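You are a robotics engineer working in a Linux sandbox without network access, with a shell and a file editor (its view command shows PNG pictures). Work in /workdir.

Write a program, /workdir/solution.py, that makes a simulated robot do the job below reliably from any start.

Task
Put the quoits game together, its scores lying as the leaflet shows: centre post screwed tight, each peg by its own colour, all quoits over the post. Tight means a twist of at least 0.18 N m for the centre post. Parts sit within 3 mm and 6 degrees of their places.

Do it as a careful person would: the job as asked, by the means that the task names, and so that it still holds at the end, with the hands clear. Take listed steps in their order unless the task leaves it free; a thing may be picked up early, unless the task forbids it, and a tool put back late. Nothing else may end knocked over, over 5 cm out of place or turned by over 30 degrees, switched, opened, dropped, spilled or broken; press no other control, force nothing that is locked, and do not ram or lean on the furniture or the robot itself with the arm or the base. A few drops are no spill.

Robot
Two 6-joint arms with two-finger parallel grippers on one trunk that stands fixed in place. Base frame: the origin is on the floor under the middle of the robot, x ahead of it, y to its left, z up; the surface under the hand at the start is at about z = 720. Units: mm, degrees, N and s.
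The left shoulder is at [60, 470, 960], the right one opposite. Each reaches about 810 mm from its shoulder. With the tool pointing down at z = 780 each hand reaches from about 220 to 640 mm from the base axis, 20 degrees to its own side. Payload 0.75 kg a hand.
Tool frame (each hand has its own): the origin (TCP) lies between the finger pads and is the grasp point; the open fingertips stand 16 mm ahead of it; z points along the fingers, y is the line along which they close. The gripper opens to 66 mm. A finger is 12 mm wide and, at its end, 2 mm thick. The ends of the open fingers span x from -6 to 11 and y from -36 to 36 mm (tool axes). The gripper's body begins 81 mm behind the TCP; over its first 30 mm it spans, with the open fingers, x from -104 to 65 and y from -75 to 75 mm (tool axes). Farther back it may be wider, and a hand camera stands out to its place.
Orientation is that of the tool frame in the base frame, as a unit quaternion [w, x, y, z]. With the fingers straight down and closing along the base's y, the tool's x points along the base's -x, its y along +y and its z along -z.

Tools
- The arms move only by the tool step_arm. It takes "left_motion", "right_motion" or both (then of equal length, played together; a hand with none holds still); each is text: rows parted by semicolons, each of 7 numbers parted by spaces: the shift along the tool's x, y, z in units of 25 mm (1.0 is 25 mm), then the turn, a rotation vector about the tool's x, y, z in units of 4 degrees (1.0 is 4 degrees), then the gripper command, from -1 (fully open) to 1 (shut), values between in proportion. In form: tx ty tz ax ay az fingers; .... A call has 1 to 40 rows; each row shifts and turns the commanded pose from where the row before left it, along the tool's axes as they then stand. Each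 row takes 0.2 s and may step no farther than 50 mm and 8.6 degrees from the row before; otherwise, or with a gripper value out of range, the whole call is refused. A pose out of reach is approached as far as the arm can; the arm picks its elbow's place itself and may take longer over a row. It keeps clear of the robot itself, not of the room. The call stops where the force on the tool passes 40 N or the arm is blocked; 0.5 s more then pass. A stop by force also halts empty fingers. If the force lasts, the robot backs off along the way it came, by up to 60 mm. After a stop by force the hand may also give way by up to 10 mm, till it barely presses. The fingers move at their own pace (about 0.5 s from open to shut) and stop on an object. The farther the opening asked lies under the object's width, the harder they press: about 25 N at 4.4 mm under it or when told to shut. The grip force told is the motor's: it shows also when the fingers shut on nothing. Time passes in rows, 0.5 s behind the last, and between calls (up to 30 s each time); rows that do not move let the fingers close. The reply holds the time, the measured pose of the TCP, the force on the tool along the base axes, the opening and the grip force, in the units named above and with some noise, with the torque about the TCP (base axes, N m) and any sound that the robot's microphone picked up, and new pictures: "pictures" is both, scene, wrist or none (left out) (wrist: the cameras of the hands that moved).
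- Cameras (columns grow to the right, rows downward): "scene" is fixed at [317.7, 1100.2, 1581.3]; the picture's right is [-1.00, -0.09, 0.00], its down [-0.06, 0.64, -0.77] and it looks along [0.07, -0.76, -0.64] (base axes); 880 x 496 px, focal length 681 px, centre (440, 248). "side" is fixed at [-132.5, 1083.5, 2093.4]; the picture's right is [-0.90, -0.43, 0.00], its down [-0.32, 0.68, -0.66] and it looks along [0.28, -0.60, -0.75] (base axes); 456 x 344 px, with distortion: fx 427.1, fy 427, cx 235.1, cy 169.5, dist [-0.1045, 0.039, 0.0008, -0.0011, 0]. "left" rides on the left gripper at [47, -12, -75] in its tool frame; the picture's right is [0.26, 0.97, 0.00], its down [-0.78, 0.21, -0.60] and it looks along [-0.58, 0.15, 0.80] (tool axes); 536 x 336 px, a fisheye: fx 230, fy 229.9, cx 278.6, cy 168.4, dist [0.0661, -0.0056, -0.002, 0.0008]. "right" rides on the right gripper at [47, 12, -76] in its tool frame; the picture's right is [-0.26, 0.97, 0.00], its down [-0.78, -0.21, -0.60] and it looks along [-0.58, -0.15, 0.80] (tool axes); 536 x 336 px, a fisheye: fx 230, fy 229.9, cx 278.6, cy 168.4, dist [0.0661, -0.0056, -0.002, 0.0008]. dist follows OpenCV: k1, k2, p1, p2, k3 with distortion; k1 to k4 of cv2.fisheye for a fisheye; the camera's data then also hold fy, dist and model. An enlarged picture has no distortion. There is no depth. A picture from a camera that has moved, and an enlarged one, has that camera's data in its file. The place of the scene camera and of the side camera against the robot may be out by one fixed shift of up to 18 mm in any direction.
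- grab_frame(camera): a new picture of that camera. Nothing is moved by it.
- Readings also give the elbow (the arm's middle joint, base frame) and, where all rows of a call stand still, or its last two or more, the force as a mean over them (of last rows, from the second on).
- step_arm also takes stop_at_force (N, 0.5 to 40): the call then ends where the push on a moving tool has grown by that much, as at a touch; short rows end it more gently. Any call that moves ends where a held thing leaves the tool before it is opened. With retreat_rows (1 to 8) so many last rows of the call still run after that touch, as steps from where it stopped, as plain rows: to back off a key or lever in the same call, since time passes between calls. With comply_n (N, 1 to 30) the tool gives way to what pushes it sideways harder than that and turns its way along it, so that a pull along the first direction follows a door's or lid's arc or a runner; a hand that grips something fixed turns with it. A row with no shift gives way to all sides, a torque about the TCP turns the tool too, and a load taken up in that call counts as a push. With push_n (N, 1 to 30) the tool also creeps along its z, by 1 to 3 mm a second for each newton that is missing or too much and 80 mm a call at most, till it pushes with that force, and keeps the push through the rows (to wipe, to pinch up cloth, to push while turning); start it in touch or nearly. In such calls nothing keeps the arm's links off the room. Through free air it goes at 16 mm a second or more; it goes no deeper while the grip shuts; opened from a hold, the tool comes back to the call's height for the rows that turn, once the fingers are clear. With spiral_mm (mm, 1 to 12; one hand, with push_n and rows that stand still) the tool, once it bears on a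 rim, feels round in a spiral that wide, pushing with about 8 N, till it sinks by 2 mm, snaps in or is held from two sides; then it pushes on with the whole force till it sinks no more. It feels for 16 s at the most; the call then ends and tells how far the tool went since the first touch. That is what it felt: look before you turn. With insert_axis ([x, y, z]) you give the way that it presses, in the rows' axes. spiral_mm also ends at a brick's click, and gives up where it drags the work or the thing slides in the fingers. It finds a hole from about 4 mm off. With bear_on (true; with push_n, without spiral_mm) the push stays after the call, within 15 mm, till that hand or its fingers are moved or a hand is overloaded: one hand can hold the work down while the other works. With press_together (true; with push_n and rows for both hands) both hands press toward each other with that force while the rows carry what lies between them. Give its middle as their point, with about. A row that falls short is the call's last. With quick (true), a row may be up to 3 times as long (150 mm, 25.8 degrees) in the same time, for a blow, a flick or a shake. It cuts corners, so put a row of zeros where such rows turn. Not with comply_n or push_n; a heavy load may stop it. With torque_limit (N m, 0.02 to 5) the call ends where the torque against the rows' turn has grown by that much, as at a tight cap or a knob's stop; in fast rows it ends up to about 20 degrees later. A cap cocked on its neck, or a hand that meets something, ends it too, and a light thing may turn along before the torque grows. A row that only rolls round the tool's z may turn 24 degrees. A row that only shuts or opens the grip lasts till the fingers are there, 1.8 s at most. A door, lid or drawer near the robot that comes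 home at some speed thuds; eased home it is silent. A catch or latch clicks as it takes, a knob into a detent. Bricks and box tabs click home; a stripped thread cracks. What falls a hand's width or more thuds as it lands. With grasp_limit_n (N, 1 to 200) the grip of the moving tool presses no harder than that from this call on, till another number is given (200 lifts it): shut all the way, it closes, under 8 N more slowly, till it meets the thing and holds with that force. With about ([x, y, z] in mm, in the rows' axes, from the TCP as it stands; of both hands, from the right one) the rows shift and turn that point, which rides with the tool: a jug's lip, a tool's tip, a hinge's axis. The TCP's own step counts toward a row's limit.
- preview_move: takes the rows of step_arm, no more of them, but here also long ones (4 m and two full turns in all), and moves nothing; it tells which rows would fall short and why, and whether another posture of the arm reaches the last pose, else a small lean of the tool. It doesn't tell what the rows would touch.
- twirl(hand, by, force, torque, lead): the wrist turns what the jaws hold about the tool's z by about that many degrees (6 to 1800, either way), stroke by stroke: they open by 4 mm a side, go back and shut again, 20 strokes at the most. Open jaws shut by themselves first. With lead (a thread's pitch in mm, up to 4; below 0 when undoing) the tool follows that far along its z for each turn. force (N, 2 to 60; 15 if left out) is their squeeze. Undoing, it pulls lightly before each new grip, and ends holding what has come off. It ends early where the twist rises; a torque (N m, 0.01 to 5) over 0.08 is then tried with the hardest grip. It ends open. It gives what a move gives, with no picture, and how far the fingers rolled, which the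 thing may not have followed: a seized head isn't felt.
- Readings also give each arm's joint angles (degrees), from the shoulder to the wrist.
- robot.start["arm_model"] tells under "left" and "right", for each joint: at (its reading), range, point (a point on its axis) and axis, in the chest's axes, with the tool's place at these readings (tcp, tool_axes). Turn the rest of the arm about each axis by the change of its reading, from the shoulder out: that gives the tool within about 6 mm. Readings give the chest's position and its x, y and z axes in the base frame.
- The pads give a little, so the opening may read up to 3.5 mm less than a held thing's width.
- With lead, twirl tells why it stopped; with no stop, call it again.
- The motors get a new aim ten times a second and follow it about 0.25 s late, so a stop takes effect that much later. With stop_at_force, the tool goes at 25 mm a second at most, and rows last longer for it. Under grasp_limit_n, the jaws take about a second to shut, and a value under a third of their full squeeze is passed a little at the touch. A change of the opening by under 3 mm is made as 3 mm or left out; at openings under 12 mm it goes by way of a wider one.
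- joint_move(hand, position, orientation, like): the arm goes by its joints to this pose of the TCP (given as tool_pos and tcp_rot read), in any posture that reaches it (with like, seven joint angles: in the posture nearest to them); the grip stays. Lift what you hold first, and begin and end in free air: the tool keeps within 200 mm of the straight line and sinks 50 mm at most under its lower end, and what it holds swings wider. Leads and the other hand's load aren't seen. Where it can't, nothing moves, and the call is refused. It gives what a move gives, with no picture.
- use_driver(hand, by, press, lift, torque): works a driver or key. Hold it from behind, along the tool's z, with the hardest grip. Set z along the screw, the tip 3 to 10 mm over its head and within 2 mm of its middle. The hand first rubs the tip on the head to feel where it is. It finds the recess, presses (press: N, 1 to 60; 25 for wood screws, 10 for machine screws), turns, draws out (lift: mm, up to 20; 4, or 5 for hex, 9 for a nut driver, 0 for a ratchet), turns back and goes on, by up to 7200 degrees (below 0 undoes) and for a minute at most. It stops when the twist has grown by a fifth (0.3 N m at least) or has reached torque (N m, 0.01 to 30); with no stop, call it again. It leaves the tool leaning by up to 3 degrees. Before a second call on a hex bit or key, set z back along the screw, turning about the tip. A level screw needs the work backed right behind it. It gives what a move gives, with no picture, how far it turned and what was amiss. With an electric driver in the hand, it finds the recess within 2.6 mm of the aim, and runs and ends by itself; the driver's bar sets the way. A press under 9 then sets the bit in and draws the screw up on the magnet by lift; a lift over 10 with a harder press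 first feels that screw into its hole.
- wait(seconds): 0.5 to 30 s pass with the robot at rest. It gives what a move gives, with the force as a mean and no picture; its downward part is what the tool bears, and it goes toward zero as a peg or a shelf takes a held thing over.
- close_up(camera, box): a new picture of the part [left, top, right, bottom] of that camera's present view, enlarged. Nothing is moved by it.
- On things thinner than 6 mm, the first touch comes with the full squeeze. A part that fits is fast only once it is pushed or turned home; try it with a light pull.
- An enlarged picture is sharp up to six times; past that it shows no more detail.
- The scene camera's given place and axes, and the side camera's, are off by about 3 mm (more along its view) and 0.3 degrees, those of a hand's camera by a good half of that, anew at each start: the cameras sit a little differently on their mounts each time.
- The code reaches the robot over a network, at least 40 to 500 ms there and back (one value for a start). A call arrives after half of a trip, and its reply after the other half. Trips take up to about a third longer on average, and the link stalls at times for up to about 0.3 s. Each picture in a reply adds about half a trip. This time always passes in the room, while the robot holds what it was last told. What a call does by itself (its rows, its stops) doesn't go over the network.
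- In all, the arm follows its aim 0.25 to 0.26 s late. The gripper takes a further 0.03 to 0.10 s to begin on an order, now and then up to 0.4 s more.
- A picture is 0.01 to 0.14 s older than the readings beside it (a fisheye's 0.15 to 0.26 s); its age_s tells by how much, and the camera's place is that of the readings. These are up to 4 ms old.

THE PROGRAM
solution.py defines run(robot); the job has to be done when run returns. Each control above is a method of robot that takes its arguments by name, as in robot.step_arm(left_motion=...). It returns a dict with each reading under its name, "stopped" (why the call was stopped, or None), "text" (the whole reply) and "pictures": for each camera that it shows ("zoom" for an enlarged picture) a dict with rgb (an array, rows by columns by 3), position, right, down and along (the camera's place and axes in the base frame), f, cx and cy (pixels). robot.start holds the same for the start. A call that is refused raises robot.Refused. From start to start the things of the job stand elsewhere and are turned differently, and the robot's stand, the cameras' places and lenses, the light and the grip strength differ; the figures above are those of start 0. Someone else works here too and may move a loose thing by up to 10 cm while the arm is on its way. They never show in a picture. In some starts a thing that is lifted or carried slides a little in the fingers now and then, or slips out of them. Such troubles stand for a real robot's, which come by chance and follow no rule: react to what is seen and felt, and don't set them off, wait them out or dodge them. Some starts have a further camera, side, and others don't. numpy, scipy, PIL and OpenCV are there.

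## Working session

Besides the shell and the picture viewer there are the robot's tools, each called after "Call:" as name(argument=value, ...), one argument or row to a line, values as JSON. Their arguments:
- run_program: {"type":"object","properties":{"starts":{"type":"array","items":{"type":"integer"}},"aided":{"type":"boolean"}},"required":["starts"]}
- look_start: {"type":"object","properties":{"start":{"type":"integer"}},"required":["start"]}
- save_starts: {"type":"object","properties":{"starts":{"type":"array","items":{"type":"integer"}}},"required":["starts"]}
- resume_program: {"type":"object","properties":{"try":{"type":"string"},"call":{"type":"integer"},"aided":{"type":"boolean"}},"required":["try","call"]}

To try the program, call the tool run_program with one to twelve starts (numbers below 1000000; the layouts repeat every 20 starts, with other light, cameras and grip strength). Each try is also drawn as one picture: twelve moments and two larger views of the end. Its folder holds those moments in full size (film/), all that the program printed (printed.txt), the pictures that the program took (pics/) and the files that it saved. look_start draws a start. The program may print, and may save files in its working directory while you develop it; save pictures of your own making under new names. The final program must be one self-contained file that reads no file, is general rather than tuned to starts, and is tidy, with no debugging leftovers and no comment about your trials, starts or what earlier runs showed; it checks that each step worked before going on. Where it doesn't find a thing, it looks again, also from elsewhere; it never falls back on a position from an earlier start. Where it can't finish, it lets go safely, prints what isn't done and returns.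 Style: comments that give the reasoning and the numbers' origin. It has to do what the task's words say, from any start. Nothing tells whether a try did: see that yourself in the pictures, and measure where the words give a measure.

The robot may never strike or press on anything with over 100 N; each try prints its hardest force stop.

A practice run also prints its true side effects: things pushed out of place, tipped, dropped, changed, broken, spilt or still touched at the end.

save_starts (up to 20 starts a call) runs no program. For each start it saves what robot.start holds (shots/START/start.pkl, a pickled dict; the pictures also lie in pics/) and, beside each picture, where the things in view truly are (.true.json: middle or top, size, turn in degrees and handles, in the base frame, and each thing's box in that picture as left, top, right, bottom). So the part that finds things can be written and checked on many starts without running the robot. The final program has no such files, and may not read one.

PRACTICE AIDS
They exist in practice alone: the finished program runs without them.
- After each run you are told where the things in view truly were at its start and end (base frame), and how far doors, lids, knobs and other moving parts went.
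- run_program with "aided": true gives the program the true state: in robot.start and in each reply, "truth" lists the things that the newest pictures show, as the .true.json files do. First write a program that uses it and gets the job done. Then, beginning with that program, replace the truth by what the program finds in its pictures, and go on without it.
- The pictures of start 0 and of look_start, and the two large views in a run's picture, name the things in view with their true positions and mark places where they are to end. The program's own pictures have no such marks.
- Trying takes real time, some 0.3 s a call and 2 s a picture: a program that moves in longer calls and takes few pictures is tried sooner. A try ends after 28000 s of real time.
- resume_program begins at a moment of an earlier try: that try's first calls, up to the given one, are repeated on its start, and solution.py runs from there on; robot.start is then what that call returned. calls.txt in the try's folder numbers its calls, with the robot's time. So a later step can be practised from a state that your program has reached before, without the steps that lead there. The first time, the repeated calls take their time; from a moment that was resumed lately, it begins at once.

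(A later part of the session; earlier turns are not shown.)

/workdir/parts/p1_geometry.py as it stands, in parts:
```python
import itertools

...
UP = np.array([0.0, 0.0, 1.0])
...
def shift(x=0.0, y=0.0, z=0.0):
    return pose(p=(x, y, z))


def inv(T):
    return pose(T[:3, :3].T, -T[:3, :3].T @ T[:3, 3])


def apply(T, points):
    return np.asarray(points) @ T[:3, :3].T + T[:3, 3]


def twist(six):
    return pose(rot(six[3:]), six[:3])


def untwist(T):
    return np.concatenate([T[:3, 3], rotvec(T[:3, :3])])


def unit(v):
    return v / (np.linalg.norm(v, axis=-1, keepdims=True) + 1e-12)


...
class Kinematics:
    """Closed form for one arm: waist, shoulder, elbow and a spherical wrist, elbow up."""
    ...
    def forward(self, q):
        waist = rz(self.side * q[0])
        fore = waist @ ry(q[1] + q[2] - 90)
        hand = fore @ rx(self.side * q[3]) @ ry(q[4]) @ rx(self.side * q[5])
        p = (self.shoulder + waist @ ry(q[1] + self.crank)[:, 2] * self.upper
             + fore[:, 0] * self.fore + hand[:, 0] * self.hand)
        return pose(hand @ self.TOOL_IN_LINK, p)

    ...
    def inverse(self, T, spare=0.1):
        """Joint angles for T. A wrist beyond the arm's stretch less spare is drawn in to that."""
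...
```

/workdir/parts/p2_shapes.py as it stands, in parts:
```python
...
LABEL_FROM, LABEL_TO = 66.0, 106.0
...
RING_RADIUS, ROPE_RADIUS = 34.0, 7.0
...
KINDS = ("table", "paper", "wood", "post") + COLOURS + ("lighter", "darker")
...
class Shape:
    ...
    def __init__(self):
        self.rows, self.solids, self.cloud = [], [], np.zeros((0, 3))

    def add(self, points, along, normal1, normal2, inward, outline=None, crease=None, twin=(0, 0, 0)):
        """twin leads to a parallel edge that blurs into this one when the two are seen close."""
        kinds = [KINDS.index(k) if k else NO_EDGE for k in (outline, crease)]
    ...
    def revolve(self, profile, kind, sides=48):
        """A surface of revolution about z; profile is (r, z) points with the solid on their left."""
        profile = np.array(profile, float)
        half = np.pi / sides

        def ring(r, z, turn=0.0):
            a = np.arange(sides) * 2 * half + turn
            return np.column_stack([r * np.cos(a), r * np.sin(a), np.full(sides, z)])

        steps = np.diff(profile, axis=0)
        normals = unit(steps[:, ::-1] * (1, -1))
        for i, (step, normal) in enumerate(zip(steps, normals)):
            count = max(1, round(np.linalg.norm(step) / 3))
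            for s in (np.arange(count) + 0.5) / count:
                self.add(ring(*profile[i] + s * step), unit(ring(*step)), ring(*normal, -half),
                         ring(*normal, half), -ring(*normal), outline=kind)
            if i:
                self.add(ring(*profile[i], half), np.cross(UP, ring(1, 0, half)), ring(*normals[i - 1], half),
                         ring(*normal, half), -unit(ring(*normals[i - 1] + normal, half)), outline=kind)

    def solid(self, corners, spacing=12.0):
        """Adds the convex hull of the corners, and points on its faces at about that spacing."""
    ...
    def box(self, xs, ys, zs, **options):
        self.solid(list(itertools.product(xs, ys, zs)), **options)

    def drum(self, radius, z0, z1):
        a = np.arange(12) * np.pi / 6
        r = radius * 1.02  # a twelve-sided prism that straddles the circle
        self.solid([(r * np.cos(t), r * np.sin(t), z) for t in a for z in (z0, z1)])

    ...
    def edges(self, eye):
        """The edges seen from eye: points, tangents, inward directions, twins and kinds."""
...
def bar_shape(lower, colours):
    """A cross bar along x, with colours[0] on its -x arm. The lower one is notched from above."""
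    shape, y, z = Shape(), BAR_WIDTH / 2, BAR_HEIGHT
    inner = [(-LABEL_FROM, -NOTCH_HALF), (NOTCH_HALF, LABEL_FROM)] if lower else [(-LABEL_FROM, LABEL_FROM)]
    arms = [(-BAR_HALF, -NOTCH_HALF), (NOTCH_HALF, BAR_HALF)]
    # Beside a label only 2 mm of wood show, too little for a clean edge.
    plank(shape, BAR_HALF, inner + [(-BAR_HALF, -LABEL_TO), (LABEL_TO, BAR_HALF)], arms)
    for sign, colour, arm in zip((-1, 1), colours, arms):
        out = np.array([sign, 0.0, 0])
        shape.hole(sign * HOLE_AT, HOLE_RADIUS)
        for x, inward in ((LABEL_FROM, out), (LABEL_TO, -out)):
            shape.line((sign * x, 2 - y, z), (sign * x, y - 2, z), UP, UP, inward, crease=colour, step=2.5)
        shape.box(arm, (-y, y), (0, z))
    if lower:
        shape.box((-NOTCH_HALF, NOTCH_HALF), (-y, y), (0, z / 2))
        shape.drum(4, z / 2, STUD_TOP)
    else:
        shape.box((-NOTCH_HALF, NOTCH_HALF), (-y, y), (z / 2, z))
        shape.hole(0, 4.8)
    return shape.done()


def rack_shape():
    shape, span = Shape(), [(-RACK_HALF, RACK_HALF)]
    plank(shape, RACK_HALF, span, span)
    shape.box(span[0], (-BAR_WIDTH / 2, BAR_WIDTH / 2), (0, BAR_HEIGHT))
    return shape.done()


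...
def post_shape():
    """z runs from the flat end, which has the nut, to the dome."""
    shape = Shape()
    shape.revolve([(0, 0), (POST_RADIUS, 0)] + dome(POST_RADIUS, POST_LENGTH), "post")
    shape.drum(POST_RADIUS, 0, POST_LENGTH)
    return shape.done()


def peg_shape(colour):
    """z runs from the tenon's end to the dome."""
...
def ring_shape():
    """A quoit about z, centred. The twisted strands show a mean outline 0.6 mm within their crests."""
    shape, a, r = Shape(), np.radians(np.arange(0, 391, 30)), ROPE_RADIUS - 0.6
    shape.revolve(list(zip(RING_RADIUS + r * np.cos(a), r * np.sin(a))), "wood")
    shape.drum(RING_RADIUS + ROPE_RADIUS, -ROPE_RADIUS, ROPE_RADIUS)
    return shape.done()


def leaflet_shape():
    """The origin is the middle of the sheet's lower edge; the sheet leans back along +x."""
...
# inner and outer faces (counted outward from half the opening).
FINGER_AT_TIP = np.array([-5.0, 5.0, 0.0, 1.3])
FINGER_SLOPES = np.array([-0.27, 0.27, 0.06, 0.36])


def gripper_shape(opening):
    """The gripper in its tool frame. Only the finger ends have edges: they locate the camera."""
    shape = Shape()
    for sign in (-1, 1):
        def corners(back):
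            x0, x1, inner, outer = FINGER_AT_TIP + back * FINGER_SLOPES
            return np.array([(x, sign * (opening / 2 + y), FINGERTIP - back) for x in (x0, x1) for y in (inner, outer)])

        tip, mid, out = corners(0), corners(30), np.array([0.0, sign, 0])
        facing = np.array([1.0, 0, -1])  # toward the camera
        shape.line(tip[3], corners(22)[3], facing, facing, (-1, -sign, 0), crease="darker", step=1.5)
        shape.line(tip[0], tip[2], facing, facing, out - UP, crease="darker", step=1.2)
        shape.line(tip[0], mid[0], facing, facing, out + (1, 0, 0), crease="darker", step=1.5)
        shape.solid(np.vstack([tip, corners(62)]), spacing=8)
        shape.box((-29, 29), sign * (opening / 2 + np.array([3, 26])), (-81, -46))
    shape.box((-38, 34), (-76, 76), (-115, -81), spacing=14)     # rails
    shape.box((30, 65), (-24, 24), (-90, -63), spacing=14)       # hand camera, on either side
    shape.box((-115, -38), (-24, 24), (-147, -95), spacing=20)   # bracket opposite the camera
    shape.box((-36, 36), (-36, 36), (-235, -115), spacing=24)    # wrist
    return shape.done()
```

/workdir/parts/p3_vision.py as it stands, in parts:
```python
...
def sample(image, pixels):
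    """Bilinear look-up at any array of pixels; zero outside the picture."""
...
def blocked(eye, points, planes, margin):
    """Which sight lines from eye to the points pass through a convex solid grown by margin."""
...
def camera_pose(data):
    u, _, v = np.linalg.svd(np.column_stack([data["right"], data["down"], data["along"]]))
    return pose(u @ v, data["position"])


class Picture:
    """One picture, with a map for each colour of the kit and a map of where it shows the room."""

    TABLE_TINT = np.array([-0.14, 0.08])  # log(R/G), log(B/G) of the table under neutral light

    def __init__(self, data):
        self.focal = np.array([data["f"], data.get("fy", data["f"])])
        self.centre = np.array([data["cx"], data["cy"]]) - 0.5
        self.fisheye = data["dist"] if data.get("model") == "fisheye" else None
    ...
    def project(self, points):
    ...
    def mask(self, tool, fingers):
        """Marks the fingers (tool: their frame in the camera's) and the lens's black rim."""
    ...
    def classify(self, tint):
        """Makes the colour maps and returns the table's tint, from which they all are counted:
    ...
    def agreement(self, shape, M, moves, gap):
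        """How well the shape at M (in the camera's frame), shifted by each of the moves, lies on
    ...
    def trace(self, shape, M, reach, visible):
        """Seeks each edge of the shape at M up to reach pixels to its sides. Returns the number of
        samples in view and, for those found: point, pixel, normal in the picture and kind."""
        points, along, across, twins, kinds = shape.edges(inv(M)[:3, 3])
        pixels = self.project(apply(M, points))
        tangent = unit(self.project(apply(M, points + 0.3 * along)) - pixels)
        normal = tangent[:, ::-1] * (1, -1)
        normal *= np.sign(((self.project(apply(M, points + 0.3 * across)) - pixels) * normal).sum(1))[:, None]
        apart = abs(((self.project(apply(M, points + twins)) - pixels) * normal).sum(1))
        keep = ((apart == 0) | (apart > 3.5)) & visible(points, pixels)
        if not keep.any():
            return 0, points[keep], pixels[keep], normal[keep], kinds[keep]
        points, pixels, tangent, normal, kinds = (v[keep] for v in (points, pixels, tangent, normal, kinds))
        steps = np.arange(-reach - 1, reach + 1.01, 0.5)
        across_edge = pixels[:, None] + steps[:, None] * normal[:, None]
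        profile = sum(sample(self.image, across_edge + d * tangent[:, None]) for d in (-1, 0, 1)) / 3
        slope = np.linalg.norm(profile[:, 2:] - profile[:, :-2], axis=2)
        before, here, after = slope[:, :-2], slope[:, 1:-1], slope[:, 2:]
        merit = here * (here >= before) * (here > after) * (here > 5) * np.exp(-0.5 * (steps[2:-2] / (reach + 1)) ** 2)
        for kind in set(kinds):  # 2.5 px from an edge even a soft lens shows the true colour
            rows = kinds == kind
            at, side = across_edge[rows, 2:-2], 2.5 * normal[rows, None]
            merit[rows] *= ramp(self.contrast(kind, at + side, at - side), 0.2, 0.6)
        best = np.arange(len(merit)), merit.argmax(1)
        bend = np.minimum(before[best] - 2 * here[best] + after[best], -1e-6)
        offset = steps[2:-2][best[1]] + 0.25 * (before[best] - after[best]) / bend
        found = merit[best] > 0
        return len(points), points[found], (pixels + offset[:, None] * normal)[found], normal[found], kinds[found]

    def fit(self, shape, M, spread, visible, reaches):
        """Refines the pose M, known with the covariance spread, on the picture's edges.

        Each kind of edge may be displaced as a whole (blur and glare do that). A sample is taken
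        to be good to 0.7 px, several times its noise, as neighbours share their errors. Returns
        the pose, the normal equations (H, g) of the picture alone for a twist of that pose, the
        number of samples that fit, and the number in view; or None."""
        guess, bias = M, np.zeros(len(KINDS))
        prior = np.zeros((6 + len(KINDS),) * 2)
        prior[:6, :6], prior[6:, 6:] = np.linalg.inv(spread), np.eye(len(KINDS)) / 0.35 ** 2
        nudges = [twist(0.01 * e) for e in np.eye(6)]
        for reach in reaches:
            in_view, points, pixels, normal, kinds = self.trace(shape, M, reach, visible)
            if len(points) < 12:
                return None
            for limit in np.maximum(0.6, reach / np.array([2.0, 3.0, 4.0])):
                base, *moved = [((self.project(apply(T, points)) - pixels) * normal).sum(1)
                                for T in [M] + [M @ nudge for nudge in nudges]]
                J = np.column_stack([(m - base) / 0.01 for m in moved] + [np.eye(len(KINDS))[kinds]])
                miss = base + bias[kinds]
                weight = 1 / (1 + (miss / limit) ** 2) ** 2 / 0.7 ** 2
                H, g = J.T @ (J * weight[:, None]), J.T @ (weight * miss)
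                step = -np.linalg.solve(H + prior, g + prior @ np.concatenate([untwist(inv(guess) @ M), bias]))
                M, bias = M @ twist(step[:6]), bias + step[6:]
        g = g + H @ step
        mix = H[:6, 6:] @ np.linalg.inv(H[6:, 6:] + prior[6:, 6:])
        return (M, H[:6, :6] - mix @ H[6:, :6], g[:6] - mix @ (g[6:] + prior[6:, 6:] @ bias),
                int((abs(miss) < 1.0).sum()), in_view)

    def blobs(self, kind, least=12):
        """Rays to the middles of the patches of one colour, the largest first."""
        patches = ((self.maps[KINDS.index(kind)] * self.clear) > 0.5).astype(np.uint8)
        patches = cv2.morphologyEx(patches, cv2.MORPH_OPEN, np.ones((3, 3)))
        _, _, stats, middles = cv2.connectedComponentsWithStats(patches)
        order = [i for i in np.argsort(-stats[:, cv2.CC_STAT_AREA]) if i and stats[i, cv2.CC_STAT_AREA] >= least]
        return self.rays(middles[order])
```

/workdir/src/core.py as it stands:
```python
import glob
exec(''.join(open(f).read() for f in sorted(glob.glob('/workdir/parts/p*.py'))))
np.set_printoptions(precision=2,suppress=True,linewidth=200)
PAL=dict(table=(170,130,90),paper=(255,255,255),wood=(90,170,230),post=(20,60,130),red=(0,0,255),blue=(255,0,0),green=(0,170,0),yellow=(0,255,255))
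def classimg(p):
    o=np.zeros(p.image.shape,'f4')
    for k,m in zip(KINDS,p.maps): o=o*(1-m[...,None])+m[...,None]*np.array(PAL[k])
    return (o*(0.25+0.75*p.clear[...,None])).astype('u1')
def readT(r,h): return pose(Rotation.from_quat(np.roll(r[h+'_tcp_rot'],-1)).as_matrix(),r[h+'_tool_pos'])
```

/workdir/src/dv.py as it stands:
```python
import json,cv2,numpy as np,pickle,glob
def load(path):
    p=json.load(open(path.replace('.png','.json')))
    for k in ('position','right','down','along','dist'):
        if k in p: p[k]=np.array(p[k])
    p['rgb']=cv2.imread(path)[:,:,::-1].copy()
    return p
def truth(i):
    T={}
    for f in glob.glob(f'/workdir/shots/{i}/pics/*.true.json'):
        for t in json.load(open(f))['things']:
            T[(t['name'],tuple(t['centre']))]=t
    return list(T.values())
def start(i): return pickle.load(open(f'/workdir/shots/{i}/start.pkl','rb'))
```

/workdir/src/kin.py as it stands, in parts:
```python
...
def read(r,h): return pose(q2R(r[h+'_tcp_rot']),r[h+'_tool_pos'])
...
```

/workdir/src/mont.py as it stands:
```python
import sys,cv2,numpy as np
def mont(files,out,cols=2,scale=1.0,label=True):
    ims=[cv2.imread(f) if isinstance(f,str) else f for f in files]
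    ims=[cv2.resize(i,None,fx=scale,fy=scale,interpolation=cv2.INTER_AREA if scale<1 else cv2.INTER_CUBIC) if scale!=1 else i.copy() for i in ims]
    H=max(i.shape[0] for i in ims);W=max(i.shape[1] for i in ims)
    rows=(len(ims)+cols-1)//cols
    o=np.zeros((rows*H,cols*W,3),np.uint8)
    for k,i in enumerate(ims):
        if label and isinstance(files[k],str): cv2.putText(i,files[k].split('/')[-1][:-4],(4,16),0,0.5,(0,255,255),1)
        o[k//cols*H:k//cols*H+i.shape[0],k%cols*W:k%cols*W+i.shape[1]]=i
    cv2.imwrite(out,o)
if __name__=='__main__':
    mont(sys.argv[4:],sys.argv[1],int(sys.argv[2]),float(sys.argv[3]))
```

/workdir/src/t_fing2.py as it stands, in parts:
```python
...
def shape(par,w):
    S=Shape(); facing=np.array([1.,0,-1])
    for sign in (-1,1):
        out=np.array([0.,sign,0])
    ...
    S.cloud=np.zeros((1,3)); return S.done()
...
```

View /workdir/v/a.png

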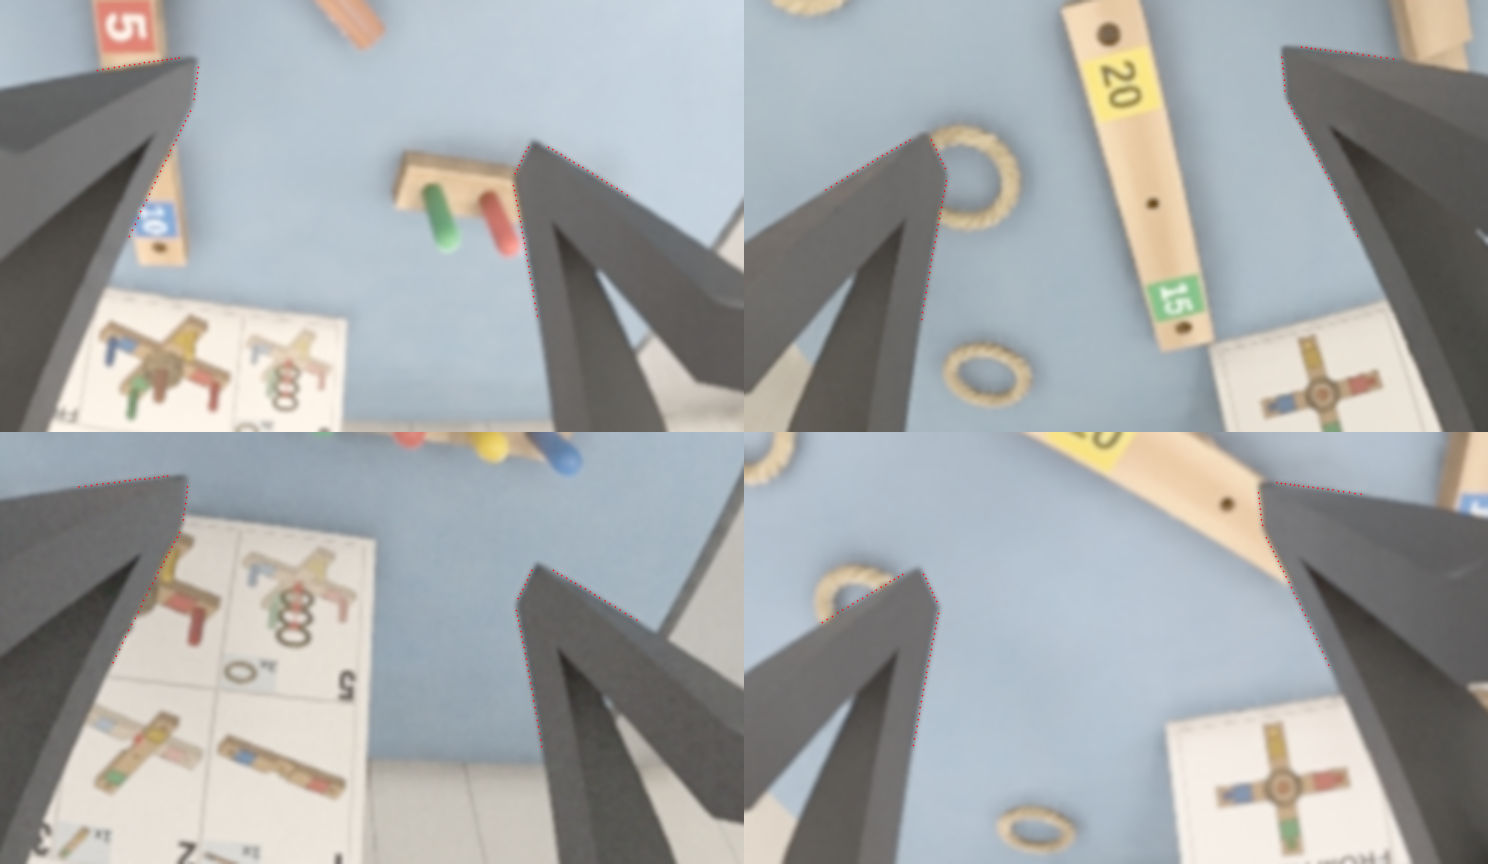

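```bash
cd /workdir && python - <<'E'
s=open('parts/p2_shapes.py').read()
s=s.replace("np.array([-5.0, 5.0, 0.0, 1.3])","np.array([-1.8, 7.8, 0.0, 2.8])").replace("np.array([-0.27, 0.27, 0.06, 0.36])","np.array([-0.35, 0.21, 0.10, 0.41])")
s=s.replace("""        shape.solid(np.vstack([tip, corners(62)]), spacing=8)
        shape.box((-29, 29), sign * (opening / 2 + np.array([3, 26])), (-81, -46))
""","""        shape.solid(np.vstack([tip, corners(66), corners(66) - 31 * UP]), spacing=8)
""")
s=s.replace("""        self.rows, self.solids, self.cloud = [], [], np.zeros((0, 3))
""","""        self.rows, self.solids, self.cloud = [], [], np.zeros((0, 3))
        self.marks = []      # (colour, point) for patches by which the thing is first found
        self.round = False   # the same at any turn about its z
""")
s=s.replace("""        profile = np.array(profile, float)
        half = np.pi / sides
""","""        profile, half, self.round = np.array(profile, float), np.pi / sides, True
        self.marks.append((kind, UP * (profile[:, 1].min() + profile[:, 1].max()) / 2))
""")
s=s.replace("""        shape.box(arm, (-y, y), (0, z))
""","""        shape.box(arm, (-y, y), (0, z))
        shape.marks.append((colour, out * (LABEL_FROM + LABEL_TO) / 2 + z * UP))
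""")
s=s.replace("""    shape.drum(RING_RADIUS + ROPE_RADIUS, -ROPE_RADIUS, ROPE_RADIUS)
""","""    shape.drum(RING_RADIUS + ROPE_RADIUS, -ROPE_RADIUS, ROPE_RADIUS)
    shape.marks.append(("table", 0 * UP))
""")
open('parts/p2_shapes.py','w').write(s)
s=open('parts/p1_geometry.py').read()
s=s.replace("""def unit(v):""","""def adjoint(T):
    \"\"\"Carries a twist from the frame T into the frame in which T is given.\"\"\"
    R = T[:3, :3]
    return np.block([[R, np.radians(np.cross(T[:3, 3], R.T).T)], [0 * R, R]])


def unit(v):""")
open('parts/p1_geometry.py','w').write(s)
s=open('parts/p3_vision.py').read()
s=s.replace("""        \"\"\"Seeks each edge of the shape at M up to reach pixels to its sides. Returns the number of
        samples in view and, for those found: point, pixel, normal in the picture and kind.\"\"\"""","""        \"\"\"Seeks each edge of the shape at M up to reach pixels to its sides. Returns the kinds of
        the samples in view and, for those found: point, pixel, normal in the picture and kind.\"\"\"""")
s=s.replace("return 0, points[keep], pixels[keep]","return kinds[keep], points[keep], pixels[keep]")
s=s.replace("return len(points), points[found],","return kinds, points[found],")
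a=s.index("    def fit("); b=s.index("    def blobs(")
s=s[:a]+'''    def fit(self, shape, M, spread, visible, reaches):
        """Refines the pose M, known with the covariance spread, on the picture's edges.

        Each kind of edge may be displaced as a whole (blur and glare do that). A sample is taken
        to be good to 0.7 px, several times its noise, as neighbours share their errors."""
        guess, bias, n = M, np.zeros(len(KINDS)), len(KINDS)
        prior = np.zeros((6 + n, 6 + n))
        prior[:6, :6], prior[6:, 6:] = np.linalg.inv(spread), np.eye(n) / 0.35 ** 2
        nudges = [twist(0.01 * e) for e in np.eye(6)]
        for reach in reaches:
            in_view, points, pixels, normal, kinds = self.trace(shape, M, reach, visible)
            if len(points) < 12:
                return Fit(M, None, None, len(in_view), 0.0)
            for limit in np.maximum(0.6, reach / np.array([2.0, 3.0, 4.0])):
                base, *moved = [((self.project(apply(T, points)) - pixels) * normal).sum(1)
                                for T in [M] + [M @ nudge for nudge in nudges]]
                J = np.column_stack([(m - base) / 0.01 for m in moved] + [np.eye(n)[kinds]])
                miss = base + bias[kinds]
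                weight = 1 / (1 + (miss / limit) ** 2) ** 2 / 0.7 ** 2
                H, g = J.T @ (J * weight[:, None]), J.T @ (weight * miss)
                step = -np.linalg.solve(H + prior, g + prior @ np.concatenate([untwist(inv(guess) @ M), bias]))
                M, bias = M @ twist(step[:6]), bias + step[6:]
        g = g + H @ step
        mix = H[:6, 6:] @ np.linalg.inv(H[6:, 6:] + prior[6:, 6:])
        # Labels and holes get an equal say: a bar shifted along itself still fits its long edges.
        # Creases show only in some light and get none.
        due, met = np.bincount(in_view, minlength=n), np.bincount(kinds[abs(miss) < 1.2], minlength=n)
        say = np.minimum(due, 24) * (np.arange(n) != KINDS.index("lighter"))
        return Fit(M, H[:6, :6] - mix @ H[6:, :6], g[:6] - mix @ (g[6:] + prior[6:, 6:] @ bias),
                   len(in_view), say @ (met / np.maximum(due, 1)) / max(say.sum(), 1))

'''+s[b:].rstrip()+'\n'
s=s.replace('''class Picture:''','''# A shape's pose in the camera's frame, the picture's normal equations (H, g) for a twist of that
# pose, the number of edge samples in view, and the share of them that fit.
Fit = collections.namedtuple("Fit", "pose H g in_view quality")


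class Picture:''')
open('parts/p3_vision.py','w').write(s)
s=open('parts/p1_geometry.py').read()
s=s.replace("import itertools","import collections\nimport functools\nimport itertools")
open('parts/p1_geometry.py','w').write(s)
s=open('parts/p2_shapes.py').read()
s=s.replace("def gripper_shape(","@functools.lru_cache(maxsize=None)\ndef gripper_shape(")
open('parts/p2_shapes.py','w').write(s)
E
python - <<'E'
import sys; sys.path.insert(0,'/workdir/src')
import dv, numpy as np
s=dv.start(0); print(s.keys()); print(s['arm_model']['left']['range'])
for i in range(20):
    T={t['name']:t for t in dv.truth(i)}
    print(i,[(n[:7],t['centre'][:2],t['yaw']) for n,t in T.items() if 'leaf' in n or 'red' in n or 'sheet' in n], [n for n in T if not any(k in n for k in('bar','peg','quoit','post'))])
E
```

```text
dict_keys(['stopped', 'text', 'clock', 'left_tool_pos', 'left_tcp_rot', 'left_contact_force', 'left_ft_torque', 'left_width', 'left_grip_force', 'left_joint angles', 'left_elbow', 'right_tool_pos', 'right_tcp_rot', 'right_contact_force', 'right_ft_torque', 'right_width', 'right_grip_force', 'right_joint angles', 'right_elbow', 'chest position', 'chest axes', 'pictures', 'arm_model'])
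[[-175.0, 175.0], [-104.0, 70.0], [0.0, 0.0], [2.0, 178.0], [-175.0, 175.0], [-105.0, 126.0], [-175.0, 175.0]]
0 [('red quo', [531.0, 349.0], -91.0)] []
1 [('red quo', [462.0, 355.0], -87.0), ('leaflet', [721.0, 145.0], -86.0)] ['leaflet']
2 [('red quo', [539.0, 367.0], -90.0)] []
3 [('red quo', [531.0, 310.0], -89.0)] []
4 [('red quo', [350.0, 436.0], -83.0), ('leaflet', [626.0, 228.0], -84.0)] ['leaflet']
5 [('red quo', [487.0, 319.0], -88.0)] []
6 [('red quo', [458.0, 265.0], -86.0)] []
7 [('red quo', [435.0, 339.0], -87.0), ('leaflet', [655.0, 144.0], -89.0)] ['leaflet']
8 [('red quo', [539.0, 345.0], -96.0)] []
9 [('red quo', [587.0, 251.0], -96.0)] ['ant moat']
10 [('red quo', [537.0, 264.0], -92.0)] []
11 [('red quo', [559.0, 231.0], -97.0)] []
12 [('red quo', [490.0, 323.0], -85.0)] []
13 [('red quo', [491.0, 404.0], -91.0), ('leaflet', [644.0, 111.0], -99.0)] ['leaflet']
14 [('red quo', [431.0, 327.0], -90.0), ('leaflet', [597.0, 183.0], -93.0)] ['leaflet']
15 [('red quo', [510.0, 234.0], -89.0)] []
16 [('red quo', [493.0, 359.0], -84.0)] []
17 [('red quo', [479.0, 434.0], -84.0), ('leaflet', [717.0, 268.0], -80.0)] ['leaflet']
18 [('red quo', [539.0, 342.0], -90.0), ('leaflet', [742.0, 113.0], -92.0)] ['leaflet']
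19 [('red quo', [534.0, 199.0], -92.0), ('leaflet', [794.0, -54.0], -93.0)] ['leaflet']
```

```bash
cd /workdir && python - <<'E'
import sys; sys.path.insert(0,'/workdir/src')
import dv, numpy as np
print([t for t in dv.truth(9) if 'ant' in t['name']])
E
python src/mont.py v/a.png 2 1 shots/9/pics/000_scene.png shots/19/pics/000_scene.png
```

```text
[{'name': 'ant moat', 'centre': [551.0, 913.0, 731.0], 'size': [55.0, 55.0, 22.0], 'yaw': -96.0, 'tilt': 0, 'foot_top_z': [720.0, 742.0]}]
```

View /workdir/v/a.png

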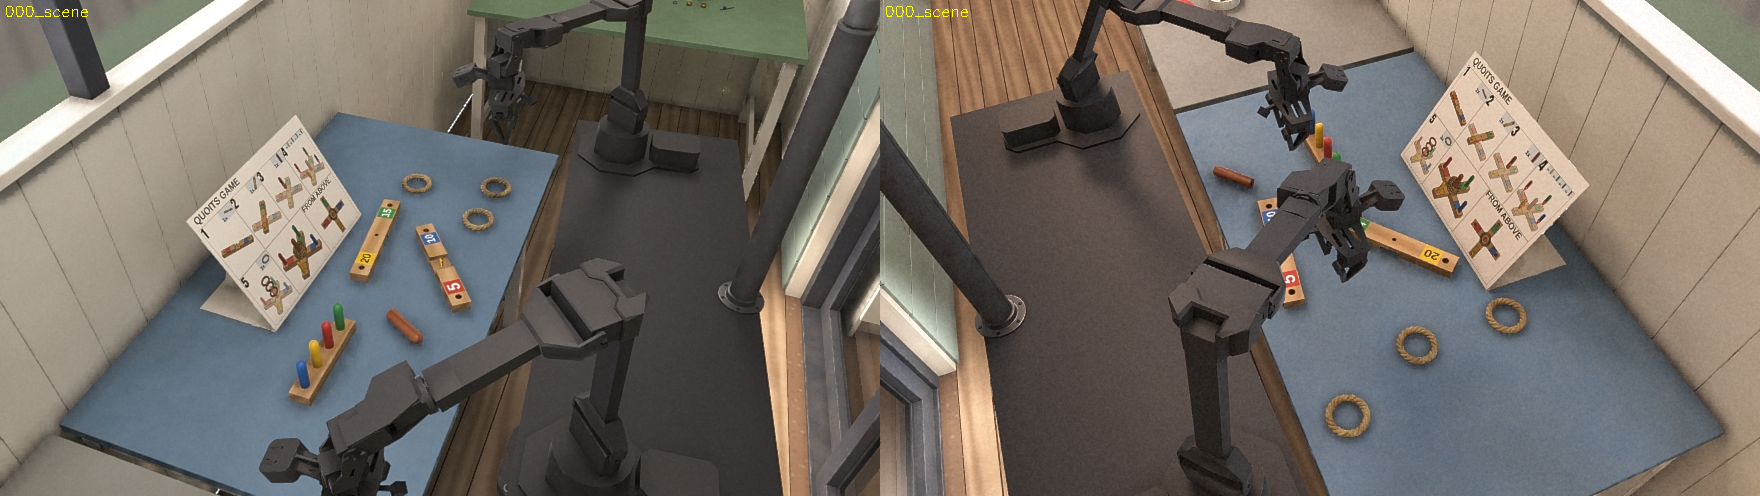

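```bash
cd /workdir && cat > parts/p4_world.py <<'E'
# ---------------------------------------------------------------------------------------------
# What is where. The joint readings are off by degrees and the parts fit within a millimetre, so
# one Kalman filter estimates the arms' errors, the cameras' mounts and all things' poses from the
# hand cameras' pictures. Hand and target are then known relative to each other.
# ---------------------------------------------------------------------------------------------

TABLE_HEIGHT = 720.0
# Standard deviations (x, y, z, then turns about them) of a pose ...
ANYWHERE = (40, 40, 0.3, 0.2, 0.2, 20)        # ... that lies flat on the table
NUDGED = (3, 3, 0.3, 0.2, 0.2, 2)             # ... that was just set down or worked on
PICTURE_FLOOR = (0.15, 0.15, 0.2, 0.1, 0.1, 0.06)  # ... from the best picture, as shapes are inexact
GATE = 45.0  # chi-square, 6 degrees of freedom: beyond this a thing is taken to have moved


class Filter:
    def __init__(self):
        self.x, self.P = np.zeros(0), np.zeros((0, 0))

    def claim(self, sigmas):
        """Adds unknowns and returns their slice."""
        slot = slice(len(self.x), len(self.x) + len(sigmas))
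        self.x, self.P = np.pad(self.x, (0, len(sigmas))), np.pad(self.P, (0, len(sigmas)))
        self.P[slot, slot] = np.diag(np.square(sigmas))
        return slot

    def carry(self, slot, J):
        """The slot's new errors are J times all the old errors."""
        F = np.eye(len(self.x))
        F[slot] = J
        self.P = F @ self.P @ F.T

    def update(self, measure, noise):
        """Iterated update; measure() gives a residual and its Jacobian. False if it fails the gate."""
        before = self.x
        for _ in range(3):
            residual, A = measure()
            innovation = A @ (self.x - before) - residual
            weights = np.linalg.inv(A @ self.P @ A.T + noise)
            gain = self.P @ A.T @ weights
            self.x = before + gain @ innovation
        if innovation @ weights @ innovation > GATE:
            self.x = before
            return False
        keep = np.eye(len(before)) - gain @ A
        self.P = keep @ self.P @ keep.T + gain @ noise @ gain.T
        return True


class Frame:
    """A pose relative to a parent frame, with six unknowns of the filter for its error."""

    def __init__(self, kalman, parent, local, sigmas):
        self.kalman, self.parent, self.nominal, self.slot = kalman, parent, local, kalman.claim(sigmas)

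    @property
    def local(self):
        return self.nominal @ twist(self.kalman.x[self.slot])

    @property
    def pose(self):
        return self.parent.pose @ self.local if self.parent else self.local

    def jacobian(self):
        """The twist of this frame for each of the filter's unknowns."""
        J = adjoint(inv(self.local)) @ self.parent.jacobian() if self.parent else np.zeros((6, len(self.kalman.x)))
        J[:, self.slot] += np.eye(6)
        return J

    def seen_from(self, other):
        """This frame's pose in the other, and the Jacobian of that."""
        M = inv(other.pose) @ self.pose
        return M, self.jacobian() - adjoint(inv(M)) @ other.jacobian()


class Tool:
    """A hand's true tool frame: the read joint angles, plus fixed offsets, plus a part that
    changes with posture (sag, play in the gears) and is forgotten over about 40 degrees."""

    OFFSETS = np.array([2.0, 1.5, 1.5, 3.0, 3.0, 5.0])
    WANDER = np.array([0.12, 0.15, 0.15, 0.3, 0.25, 0.3])

    def __init__(self, kalman, kinematics, read):
        self.kalman, self.kinematics, self.q = kalman, kinematics, kinematics.inverse(read)
        self.offsets, self.wander = kalman.claim(self.OFFSETS), kalman.claim(self.WANDER)

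    @property
    def error(self):
        return self.kalman.x[self.offsets] + self.kalman.x[self.wander]

    @property
    def pose(self):
        return self.kinematics.forward(self.q + self.error)

    def jacobian(self):
        back, J = inv(self.pose), np.zeros((6, len(self.kalman.x)))
        columns = [untwist(back @ self.kinematics.forward(self.q + self.error + 0.01 * e)) / 0.01 for e in np.eye(6)]
        J[:, self.offsets] = J[:, self.wander] = np.transpose(columns)
        return J

    def moved(self, read):
        q = self.kinematics.inverse(read)
        kept = np.exp(-np.linalg.norm(q - self.q) / 40)
        self.q, kalman = q, self.kalman
        kalman.x[self.wander] *= kept
        kalman.carry(self.wander, kept * np.eye(len(kalman.x))[self.wander])
        kalman.P[self.wander, self.wander] += np.diag((1 - kept ** 2) * self.WANDER ** 2)


class Thing(Frame):
    """stances are the poses in which it can rest on the table, at x = y = 0."""

    def __init__(self, kalman, name, shape, stances):
        super().__init__(kalman, None, np.eye(4), np.zeros(6))
        self.name, self.shape, self.stances = name, shape, stances
        self.sightings = 0   # pictures that have shown it
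        self.misses = 0      # pictures in a row that should have shown it here and didn't

    @property
    def known(self):
        return self.parent is not None

    def lineage(self):
        return [self] + (self.parent.lineage() if isinstance(self.parent, Thing) else [])

    def spread(self, sigmas, local):
        """Covariance of a twist of the pose local, from deviations along its parent's axes."""
        A = adjoint(pose(local[:3, :3].T)) * sigmas
        A[5] *= not self.shape.round
        return A @ A.T + 1e-6 * np.eye(6)

    def put(self, parent, local, sigmas):
        self.parent, self.nominal, self.misses = parent, local, 0
        self.kalman.x[self.slot] = 0
        self.kalman.carry(self.slot, 0)
        self.loosen(sigmas)

    def loosen(self, sigmas):
        self.kalman.P[self.slot, self.slot] += self.spread(sigmas, self.local)


class View:
    """A picture, the frame of the camera that took it, and the things that may hide others."""

    def __init__(self, picture, camera, things):
        self.picture, self.camera, self.things = picture, camera, things

    def visibility(self, thing, M):
        """A test for points of a thing that is at about M: in the open, and hidden by no other?"""
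        T, eye = self.camera.pose @ M, self.camera.pose[:3, 3]
        others = []
        for other in self.things:
            if other.known and other is not thing and not other.misses:
                # What is mounted on the thing goes wherever the thing is tried.
                place = T @ inv(thing.pose) @ other.pose if thing in other.lineage() else other.pose
                others.append((inv(place), other.shape))

        def visible(points, pixels):
            shown = sample(self.picture.clear, pixels) > 0.9
            ends = apply(T, points)
            ends += 5 * unit(eye - ends)  # an edge is not hidden by what it rests on
            for back, shape in others:
                start, stop = apply(back, eye), apply(back, ends)
                near = np.linalg.norm(np.cross(unit(stop - start), shape.middle - start), axis=1) < shape.size + 2
                rows = np.flatnonzero(shown & near)
                for planes in shape.solids if len(rows) else ():
                    shown[rows] &= ~blocked(start, stop[rows], planes, 1.2)
            return shown
        return visible

    def fit(self, thing, M, spread):
        """Fits the thing's edges, seeking as far as spread lets them stray (3 sigma) in the picture."""
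        distance = np.linalg.norm(apply(M, thing.shape.middle))
        stray = np.sqrt(np.trace(spread[:3, :3]) + np.trace(spread[3:, 3:]) * np.radians(thing.shape.size) ** 2)
        reach = 2 + 3 * stray * self.picture.focal[0] / distance
        reaches = [r for r in (12, 7, 4) if r < 1.4 * reach] + [2.5, 2]
        return self.picture.fit(thing.shape, M, spread, self.visibility(thing, M), reaches)


class World:
    def __init__(self):
        self.kalman = kalman = Filter()
        self.table = Frame(kalman, None, shift(z=TABLE_HEIGHT), (0, 0, 2, 0.05, 0.05, 0))
        flat = [np.eye(4)]
        self.lower = Thing(kalman, "lower bar", bar_shape(True, ("red", "blue")), flat)
        self.upper = Thing(kalman, "upper bar", bar_shape(False, ("yellow", "green")), flat)
        self.post = Thing(kalman, "centre post", post_shape(), [pose(ry(90), POST_RADIUS * UP), np.eye(4)])
        self.pegs = {colour: Thing(kalman, colour + " peg", peg_shape(colour),
                                   [shift(z=BAR_HEIGHT - TENON_LENGTH), pose(ry(90), PEG_RADIUS * UP)])
                     for colour in COLOURS}
        self.quoits = [Thing(kalman, "quoit %d" % n, ring_shape(), [shift(z=ROPE_RADIUS)]) for n in (1, 2, 3)]
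        self.rack = Thing(kalman, "rack", rack_shape(), flat)
        self.leaflet = Thing(kalman, "leaflet", leaflet_shape(), flat)
        self.kit = [self.lower, self.upper, *self.pegs.values(), self.post, *self.quoits]
        self.things = self.kit + [self.rack, self.leaflet]

    def absorb(self, frame, camera, fit):
        """Updates the filter with a fitted pose of the frame."""
        strength, axes = np.linalg.eigh(fit.H)
        root, axes = np.sqrt(strength[strength > 1e-4]), axes[:, strength > 1e-4]
        L = root[:, None] * axes.T

        def measure():
            M, J = frame.seen_from(camera)
            return L @ untwist(inv(fit.pose) @ M) + axes.T @ fit.g / root, L @ J
        return self.kalman.update(measure, np.eye(len(L)) + (L * np.square(PICTURE_FLOOR)) @ L.T)

    def track(self, thing, view):
        """Refines a thing that is where it should be. True if so, False if it plainly isn't there,
        None if the picture doesn't show enough of that place."""
        M, J = thing.seen_from(view.camera)
        fit = view.fit(thing, M, J @ self.kalman.P @ J.T + np.diag(np.square(NUDGED)) / 25)
        if fit.in_view < 24:
            return None
        if fit.quality > 0.6 and self.absorb(thing, view.camera, fit):
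            return True
        return False if fit.in_view > 45 else None

    def guesses(self, thing, view):
        """Resting poses, in the table's frame, that put the thing on patches of its colours."""
        picture, eye = view.picture, inv(self.table.pose) @ view.camera.pose
        grid = np.array(list(itertools.product((-6, 0, 6), (-6, 0, 6), (0,))))
        scored = []
        for (kind, mark), stance in itertools.product(thing.shape.marks, thing.stances):
            upright = thing.shape.round and stance[2, 2] > 0.9
            moves = np.vstack([grid, 2 * grid, grid / 2]) if upright else grid
            for ray in picture.blobs(kind)[:12 if upright else 4] @ eye[:3, :3].T:
                if ray[2] > -0.4:  # flatter than 24 degrees: too far off for a fit
                    continue
                spot = eye[:3, 3] + ray * (apply(stance, mark)[2] - eye[2, 3]) / ray[2]
                tries = []
                for yaw in [0] if upright else range(0, 360, 12 if thing.shape.round else 4):
                    T = pose(rz(yaw)) @ stance
                    T[:3, 3] += spot - apply(T, mark)
                    scores = picture.agreement(thing.shape, inv(eye) @ T, moves @ eye[:3, :3], 4.0)
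                    tries.append((scores.max(), shift(*moves[scores.argmax()]) @ T))
                scored.append(max(tries, key=lambda pair: pair[0]))
        return [T for score, T in sorted(scored, key=lambda pair: -pair[0]) if score > 0.4][:5]

    def search(self, thing, view):
        """Seeks a thing anywhere on the table in this picture, and moves it there if found."""
        table, J = self.table.seen_from(view.camera)
        twins = [t for t in self.quoits if thing in self.quoits and t is not thing and t.known and not t.misses]
        found = []
        for local in self.guesses(thing, view):
            options = [local]
            if thing.shape.round and local[2, 2] < 0.5:  # a lying pin: which end is the dome?
                middle = shift(*thing.shape.middle)
                options.append(local @ middle @ pose(rx(180)) @ inv(middle))
            for option in options:
                A = adjoint(inv(option)) @ J
                spread = A @ self.kalman.P @ A.T + thing.spread((4, 4, 0.3, 0.2, 0.2, 4), option)
                fit = view.fit(thing, table @ option, spread)
                T = view.camera.pose @ fit.pose
                if (fit.in_view > 30 and fit.quality > 0.65 and self.within_reach(T)
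                        and all(np.linalg.norm(T[:3, 3] - t.pose[:3, 3]) > RING_RADIUS for t in twins)):
                    found.append((fit.quality * min(fit.in_view, 80), fit, option))
        if not found:
            return False
        _, fit, local = max(found, key=lambda entry: entry[0])
        before = thing.parent, thing.nominal, thing.misses, self.kalman.x.copy(), self.kalman.P.copy()
        thing.put(self.table, local, ANYWHERE)
        if self.absorb(thing, view.camera, fit):
            return True
        thing.parent, thing.nominal, thing.misses, self.kalman.x, self.kalman.P = before
        return False

    @staticmethod
    def within_reach(T):
        """Rules out like things on other tables: no arm gets farther out than this."""
        return 120 < T[0, 3] < 900 and abs(T[1, 3]) < 720

    def take_in(self, view):
        """Learns what a picture tells. Large things come first, as they best steady the camera."""
        for thing in self.kit + [self.rack]:
            there = self.track(thing, view) if thing.known else None
            lost = not thing.known or (thing.parent is self.table and (there is False or thing.misses))
            if not there and lost and thing is not self.rack and self.search(thing, view):
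                there = True
            if there:
                thing.sightings, thing.misses = thing.sightings + 1, 0
            elif there is False:
                thing.misses += 1
E
cat > src/t_world.py <<'E'
import sys; sys.path.insert(0,'/workdir/src')
from core import *
import dv, mont, time, pickle
def overlay(W,view,S=1.5):
    p=view.picture; im=cv2.resize(p.image[...,::-1].astype('u1'),None,fx=S,fy=S,interpolation=cv2.INTER_CUBIC)
    for t in W.things:
        if t.known:
            M=inv(view.camera.pose)@t.pose; pts=t.shape.edges(inv(M)[:3,3])[0]; px=p.project(apply(M,pts)); v=view.visibility(t,M)(pts,px)
            for u in px[v]: cv2.circle(im,tuple(((u+.5)*S).astype(int)),0 if S<2 else 1,(0,0,255) if t.misses else (255,0,255),-1)
    return im
class Hand:
    def __init__(s,W,st,h):
        s.k=Kinematics(st['arm_model'][h],np.array(st['chest position'])); s.W=W
        s.mount=inv(readT(st,h))@camera_pose(st['pictures'][h])
        s.tool=Tool(W.kalman,s.k,readT(st,h)); s.camera=Frame(W.kalman,s.tool,s.mount,(2.5,2.5,2.5,.2,.2,.2)); s.tint=Picture.TABLE_TINT
        s.grip=Frame(W.kalman,s.tool,np.eye(4),(0.2,0.2,.2,0,0,0))
    def see(s,d,first=False,w=66):
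        W=s.W; s.tool.moved(camera_pose(d)@inv(s.mount)); p=Picture(d); g=gripper_shape(w)
        if first:
            p.classify(s.tint); f=p.fit(g,inv(s.camera.local),np.diag([2.5]*3+[.2]*3)**2,lambda P,px:np.ones(len(P),bool),(9,4,2,2)); ok=W.absorb(s.grip,s.camera,f)
            if not ok or f.quality<.8: print('fingers',f.quality,ok)
        p.mask(inv(s.camera.local),g.solids[:2]); s.tint=p.classify(s.tint)
        v=View(p,s.camera,W.things); W.take_in(v); return v
if __name__=='__main__':
    ims=[]
    for i in map(int,sys.argv[1:]):
        st=dv.start(i); W=World(); H={h:Hand(W,st,h) for h in ('left','right')}; t0=time.time()
        for h in H: ims.append(overlay(W,H[h].see(st['pictures'][h],True),1))
        T=dv.truth(i); o=[]
        for t in W.kit:
            if t.known:
                c=apply(t.pose,t.shape.middle); key=t.name.split()[0]
                e=min(np.linalg.norm(c[:2]-u['centre'][:2]) for u in T if key in u['name'] and ('peg' in u['name'])==('peg' in t.name))
                o.append('%s:%.0f%s'%(t.name[:3],e,'!'*t.misses))
        print(i,'%.1fs'%(time.time()-t0),*o)
    mont.mont(ims[:12],'v/a.png',3)
E
python src/t_world.py $(seq 0 19)
```

```text
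0 1.3s low:16 upp:11 red:25 gre:20 yel:37 cen:33 quo:31 quo:37
1 1.7s low:1 upp:3 red:60 blu:74 gre:58 cen:1 quo:4 quo:4 quo:5
2 1.5s low:3 upp:18 red:36 gre:22 cen:20 quo:9 quo:12 quo:10
3 1.3s low:9 upp:9 red:58 gre:72 cen:8 quo:9 quo:11 quo:6
4 1.6s low:8 upp:7 red:13 gre:11 yel:17 quo:7 quo:6 quo:5
5 1.4s red:4 gre:4 yel:4 cen:1 quo:5 quo:8
6 1.3s low:2 upp:2 red:42 gre:4 yel:57 cen:2 quo:4 quo:6 quo:8
7 1.5s upp:6 red:14 yel:14 quo:2 quo:17
8 1.7s low:12! upp:5 red:15 yel:16 cen:6 quo:5 quo:6 quo:5
9 1.0s low:9 upp:12 cen:17 quo:3 quo:4 quo:10
10 1.1s low:4 upp:4 red:6 gre:5 yel:6 cen:6 quo:2 quo:3 quo:1
11 1.2s low:1 upp:12 red:24 gre:21 yel:28 cen:26 quo:29 quo:24 quo:12
12 1.3s low:6 upp:6 gre:50! cen:1 quo:6 quo:5 quo:11
13 1.6s upp:2 red:11 blu:30 gre:7 yel:14! cen:14 quo:3 quo:4 quo:4
14 1.2s low:5 upp:6 red:5 gre:4 yel:5 cen:6 quo:5 quo:6 quo:8
15 1.4s upp:5 red:52 blu:85 gre:6 yel:10 cen:2 quo:7 quo:8 quo:10
16 1.1s low:6 upp:5 red:5 blu:18 gre:4 yel:6 cen:4! quo:7 quo:18
17 1.2s low:1 upp:6 red:11 gre:9 yel:63 cen:9 quo:14 quo:13 quo:15
18 1.5s low:8 upp:8 red:8 blu:40 gre:8 yel:8 cen:8 quo:8 quo:10 quo:8
19 1.5s low:9 upp:6 red:14 gre:12 cen:16 quo:2 quo:6 quo:7
```

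```bash
cd /workdir && python src/t_world.py 1 3 15 12 8 13
```

```text
1 1.8s low:1 upp:3 red:60 blu:74 gre:58 cen:1 quo:4 quo:4 quo:5
3 1.2s low:9 upp:9 red:58 gre:72 cen:8 quo:9 quo:11 quo:6
15 1.5s upp:5 red:52 blu:85 gre:6 yel:10 cen:2 quo:7 quo:8 quo:10
12 1.4s low:6 upp:6 gre:50! cen:1 quo:6 quo:5 quo:11
8 1.8s low:12! upp:5 red:15 yel:16 cen:6 quo:5 quo:6 quo:5
13 1.6s upp:2 red:11 blu:30 gre:7 yel:14! cen:14 quo:3 quo:4 quo:4
```

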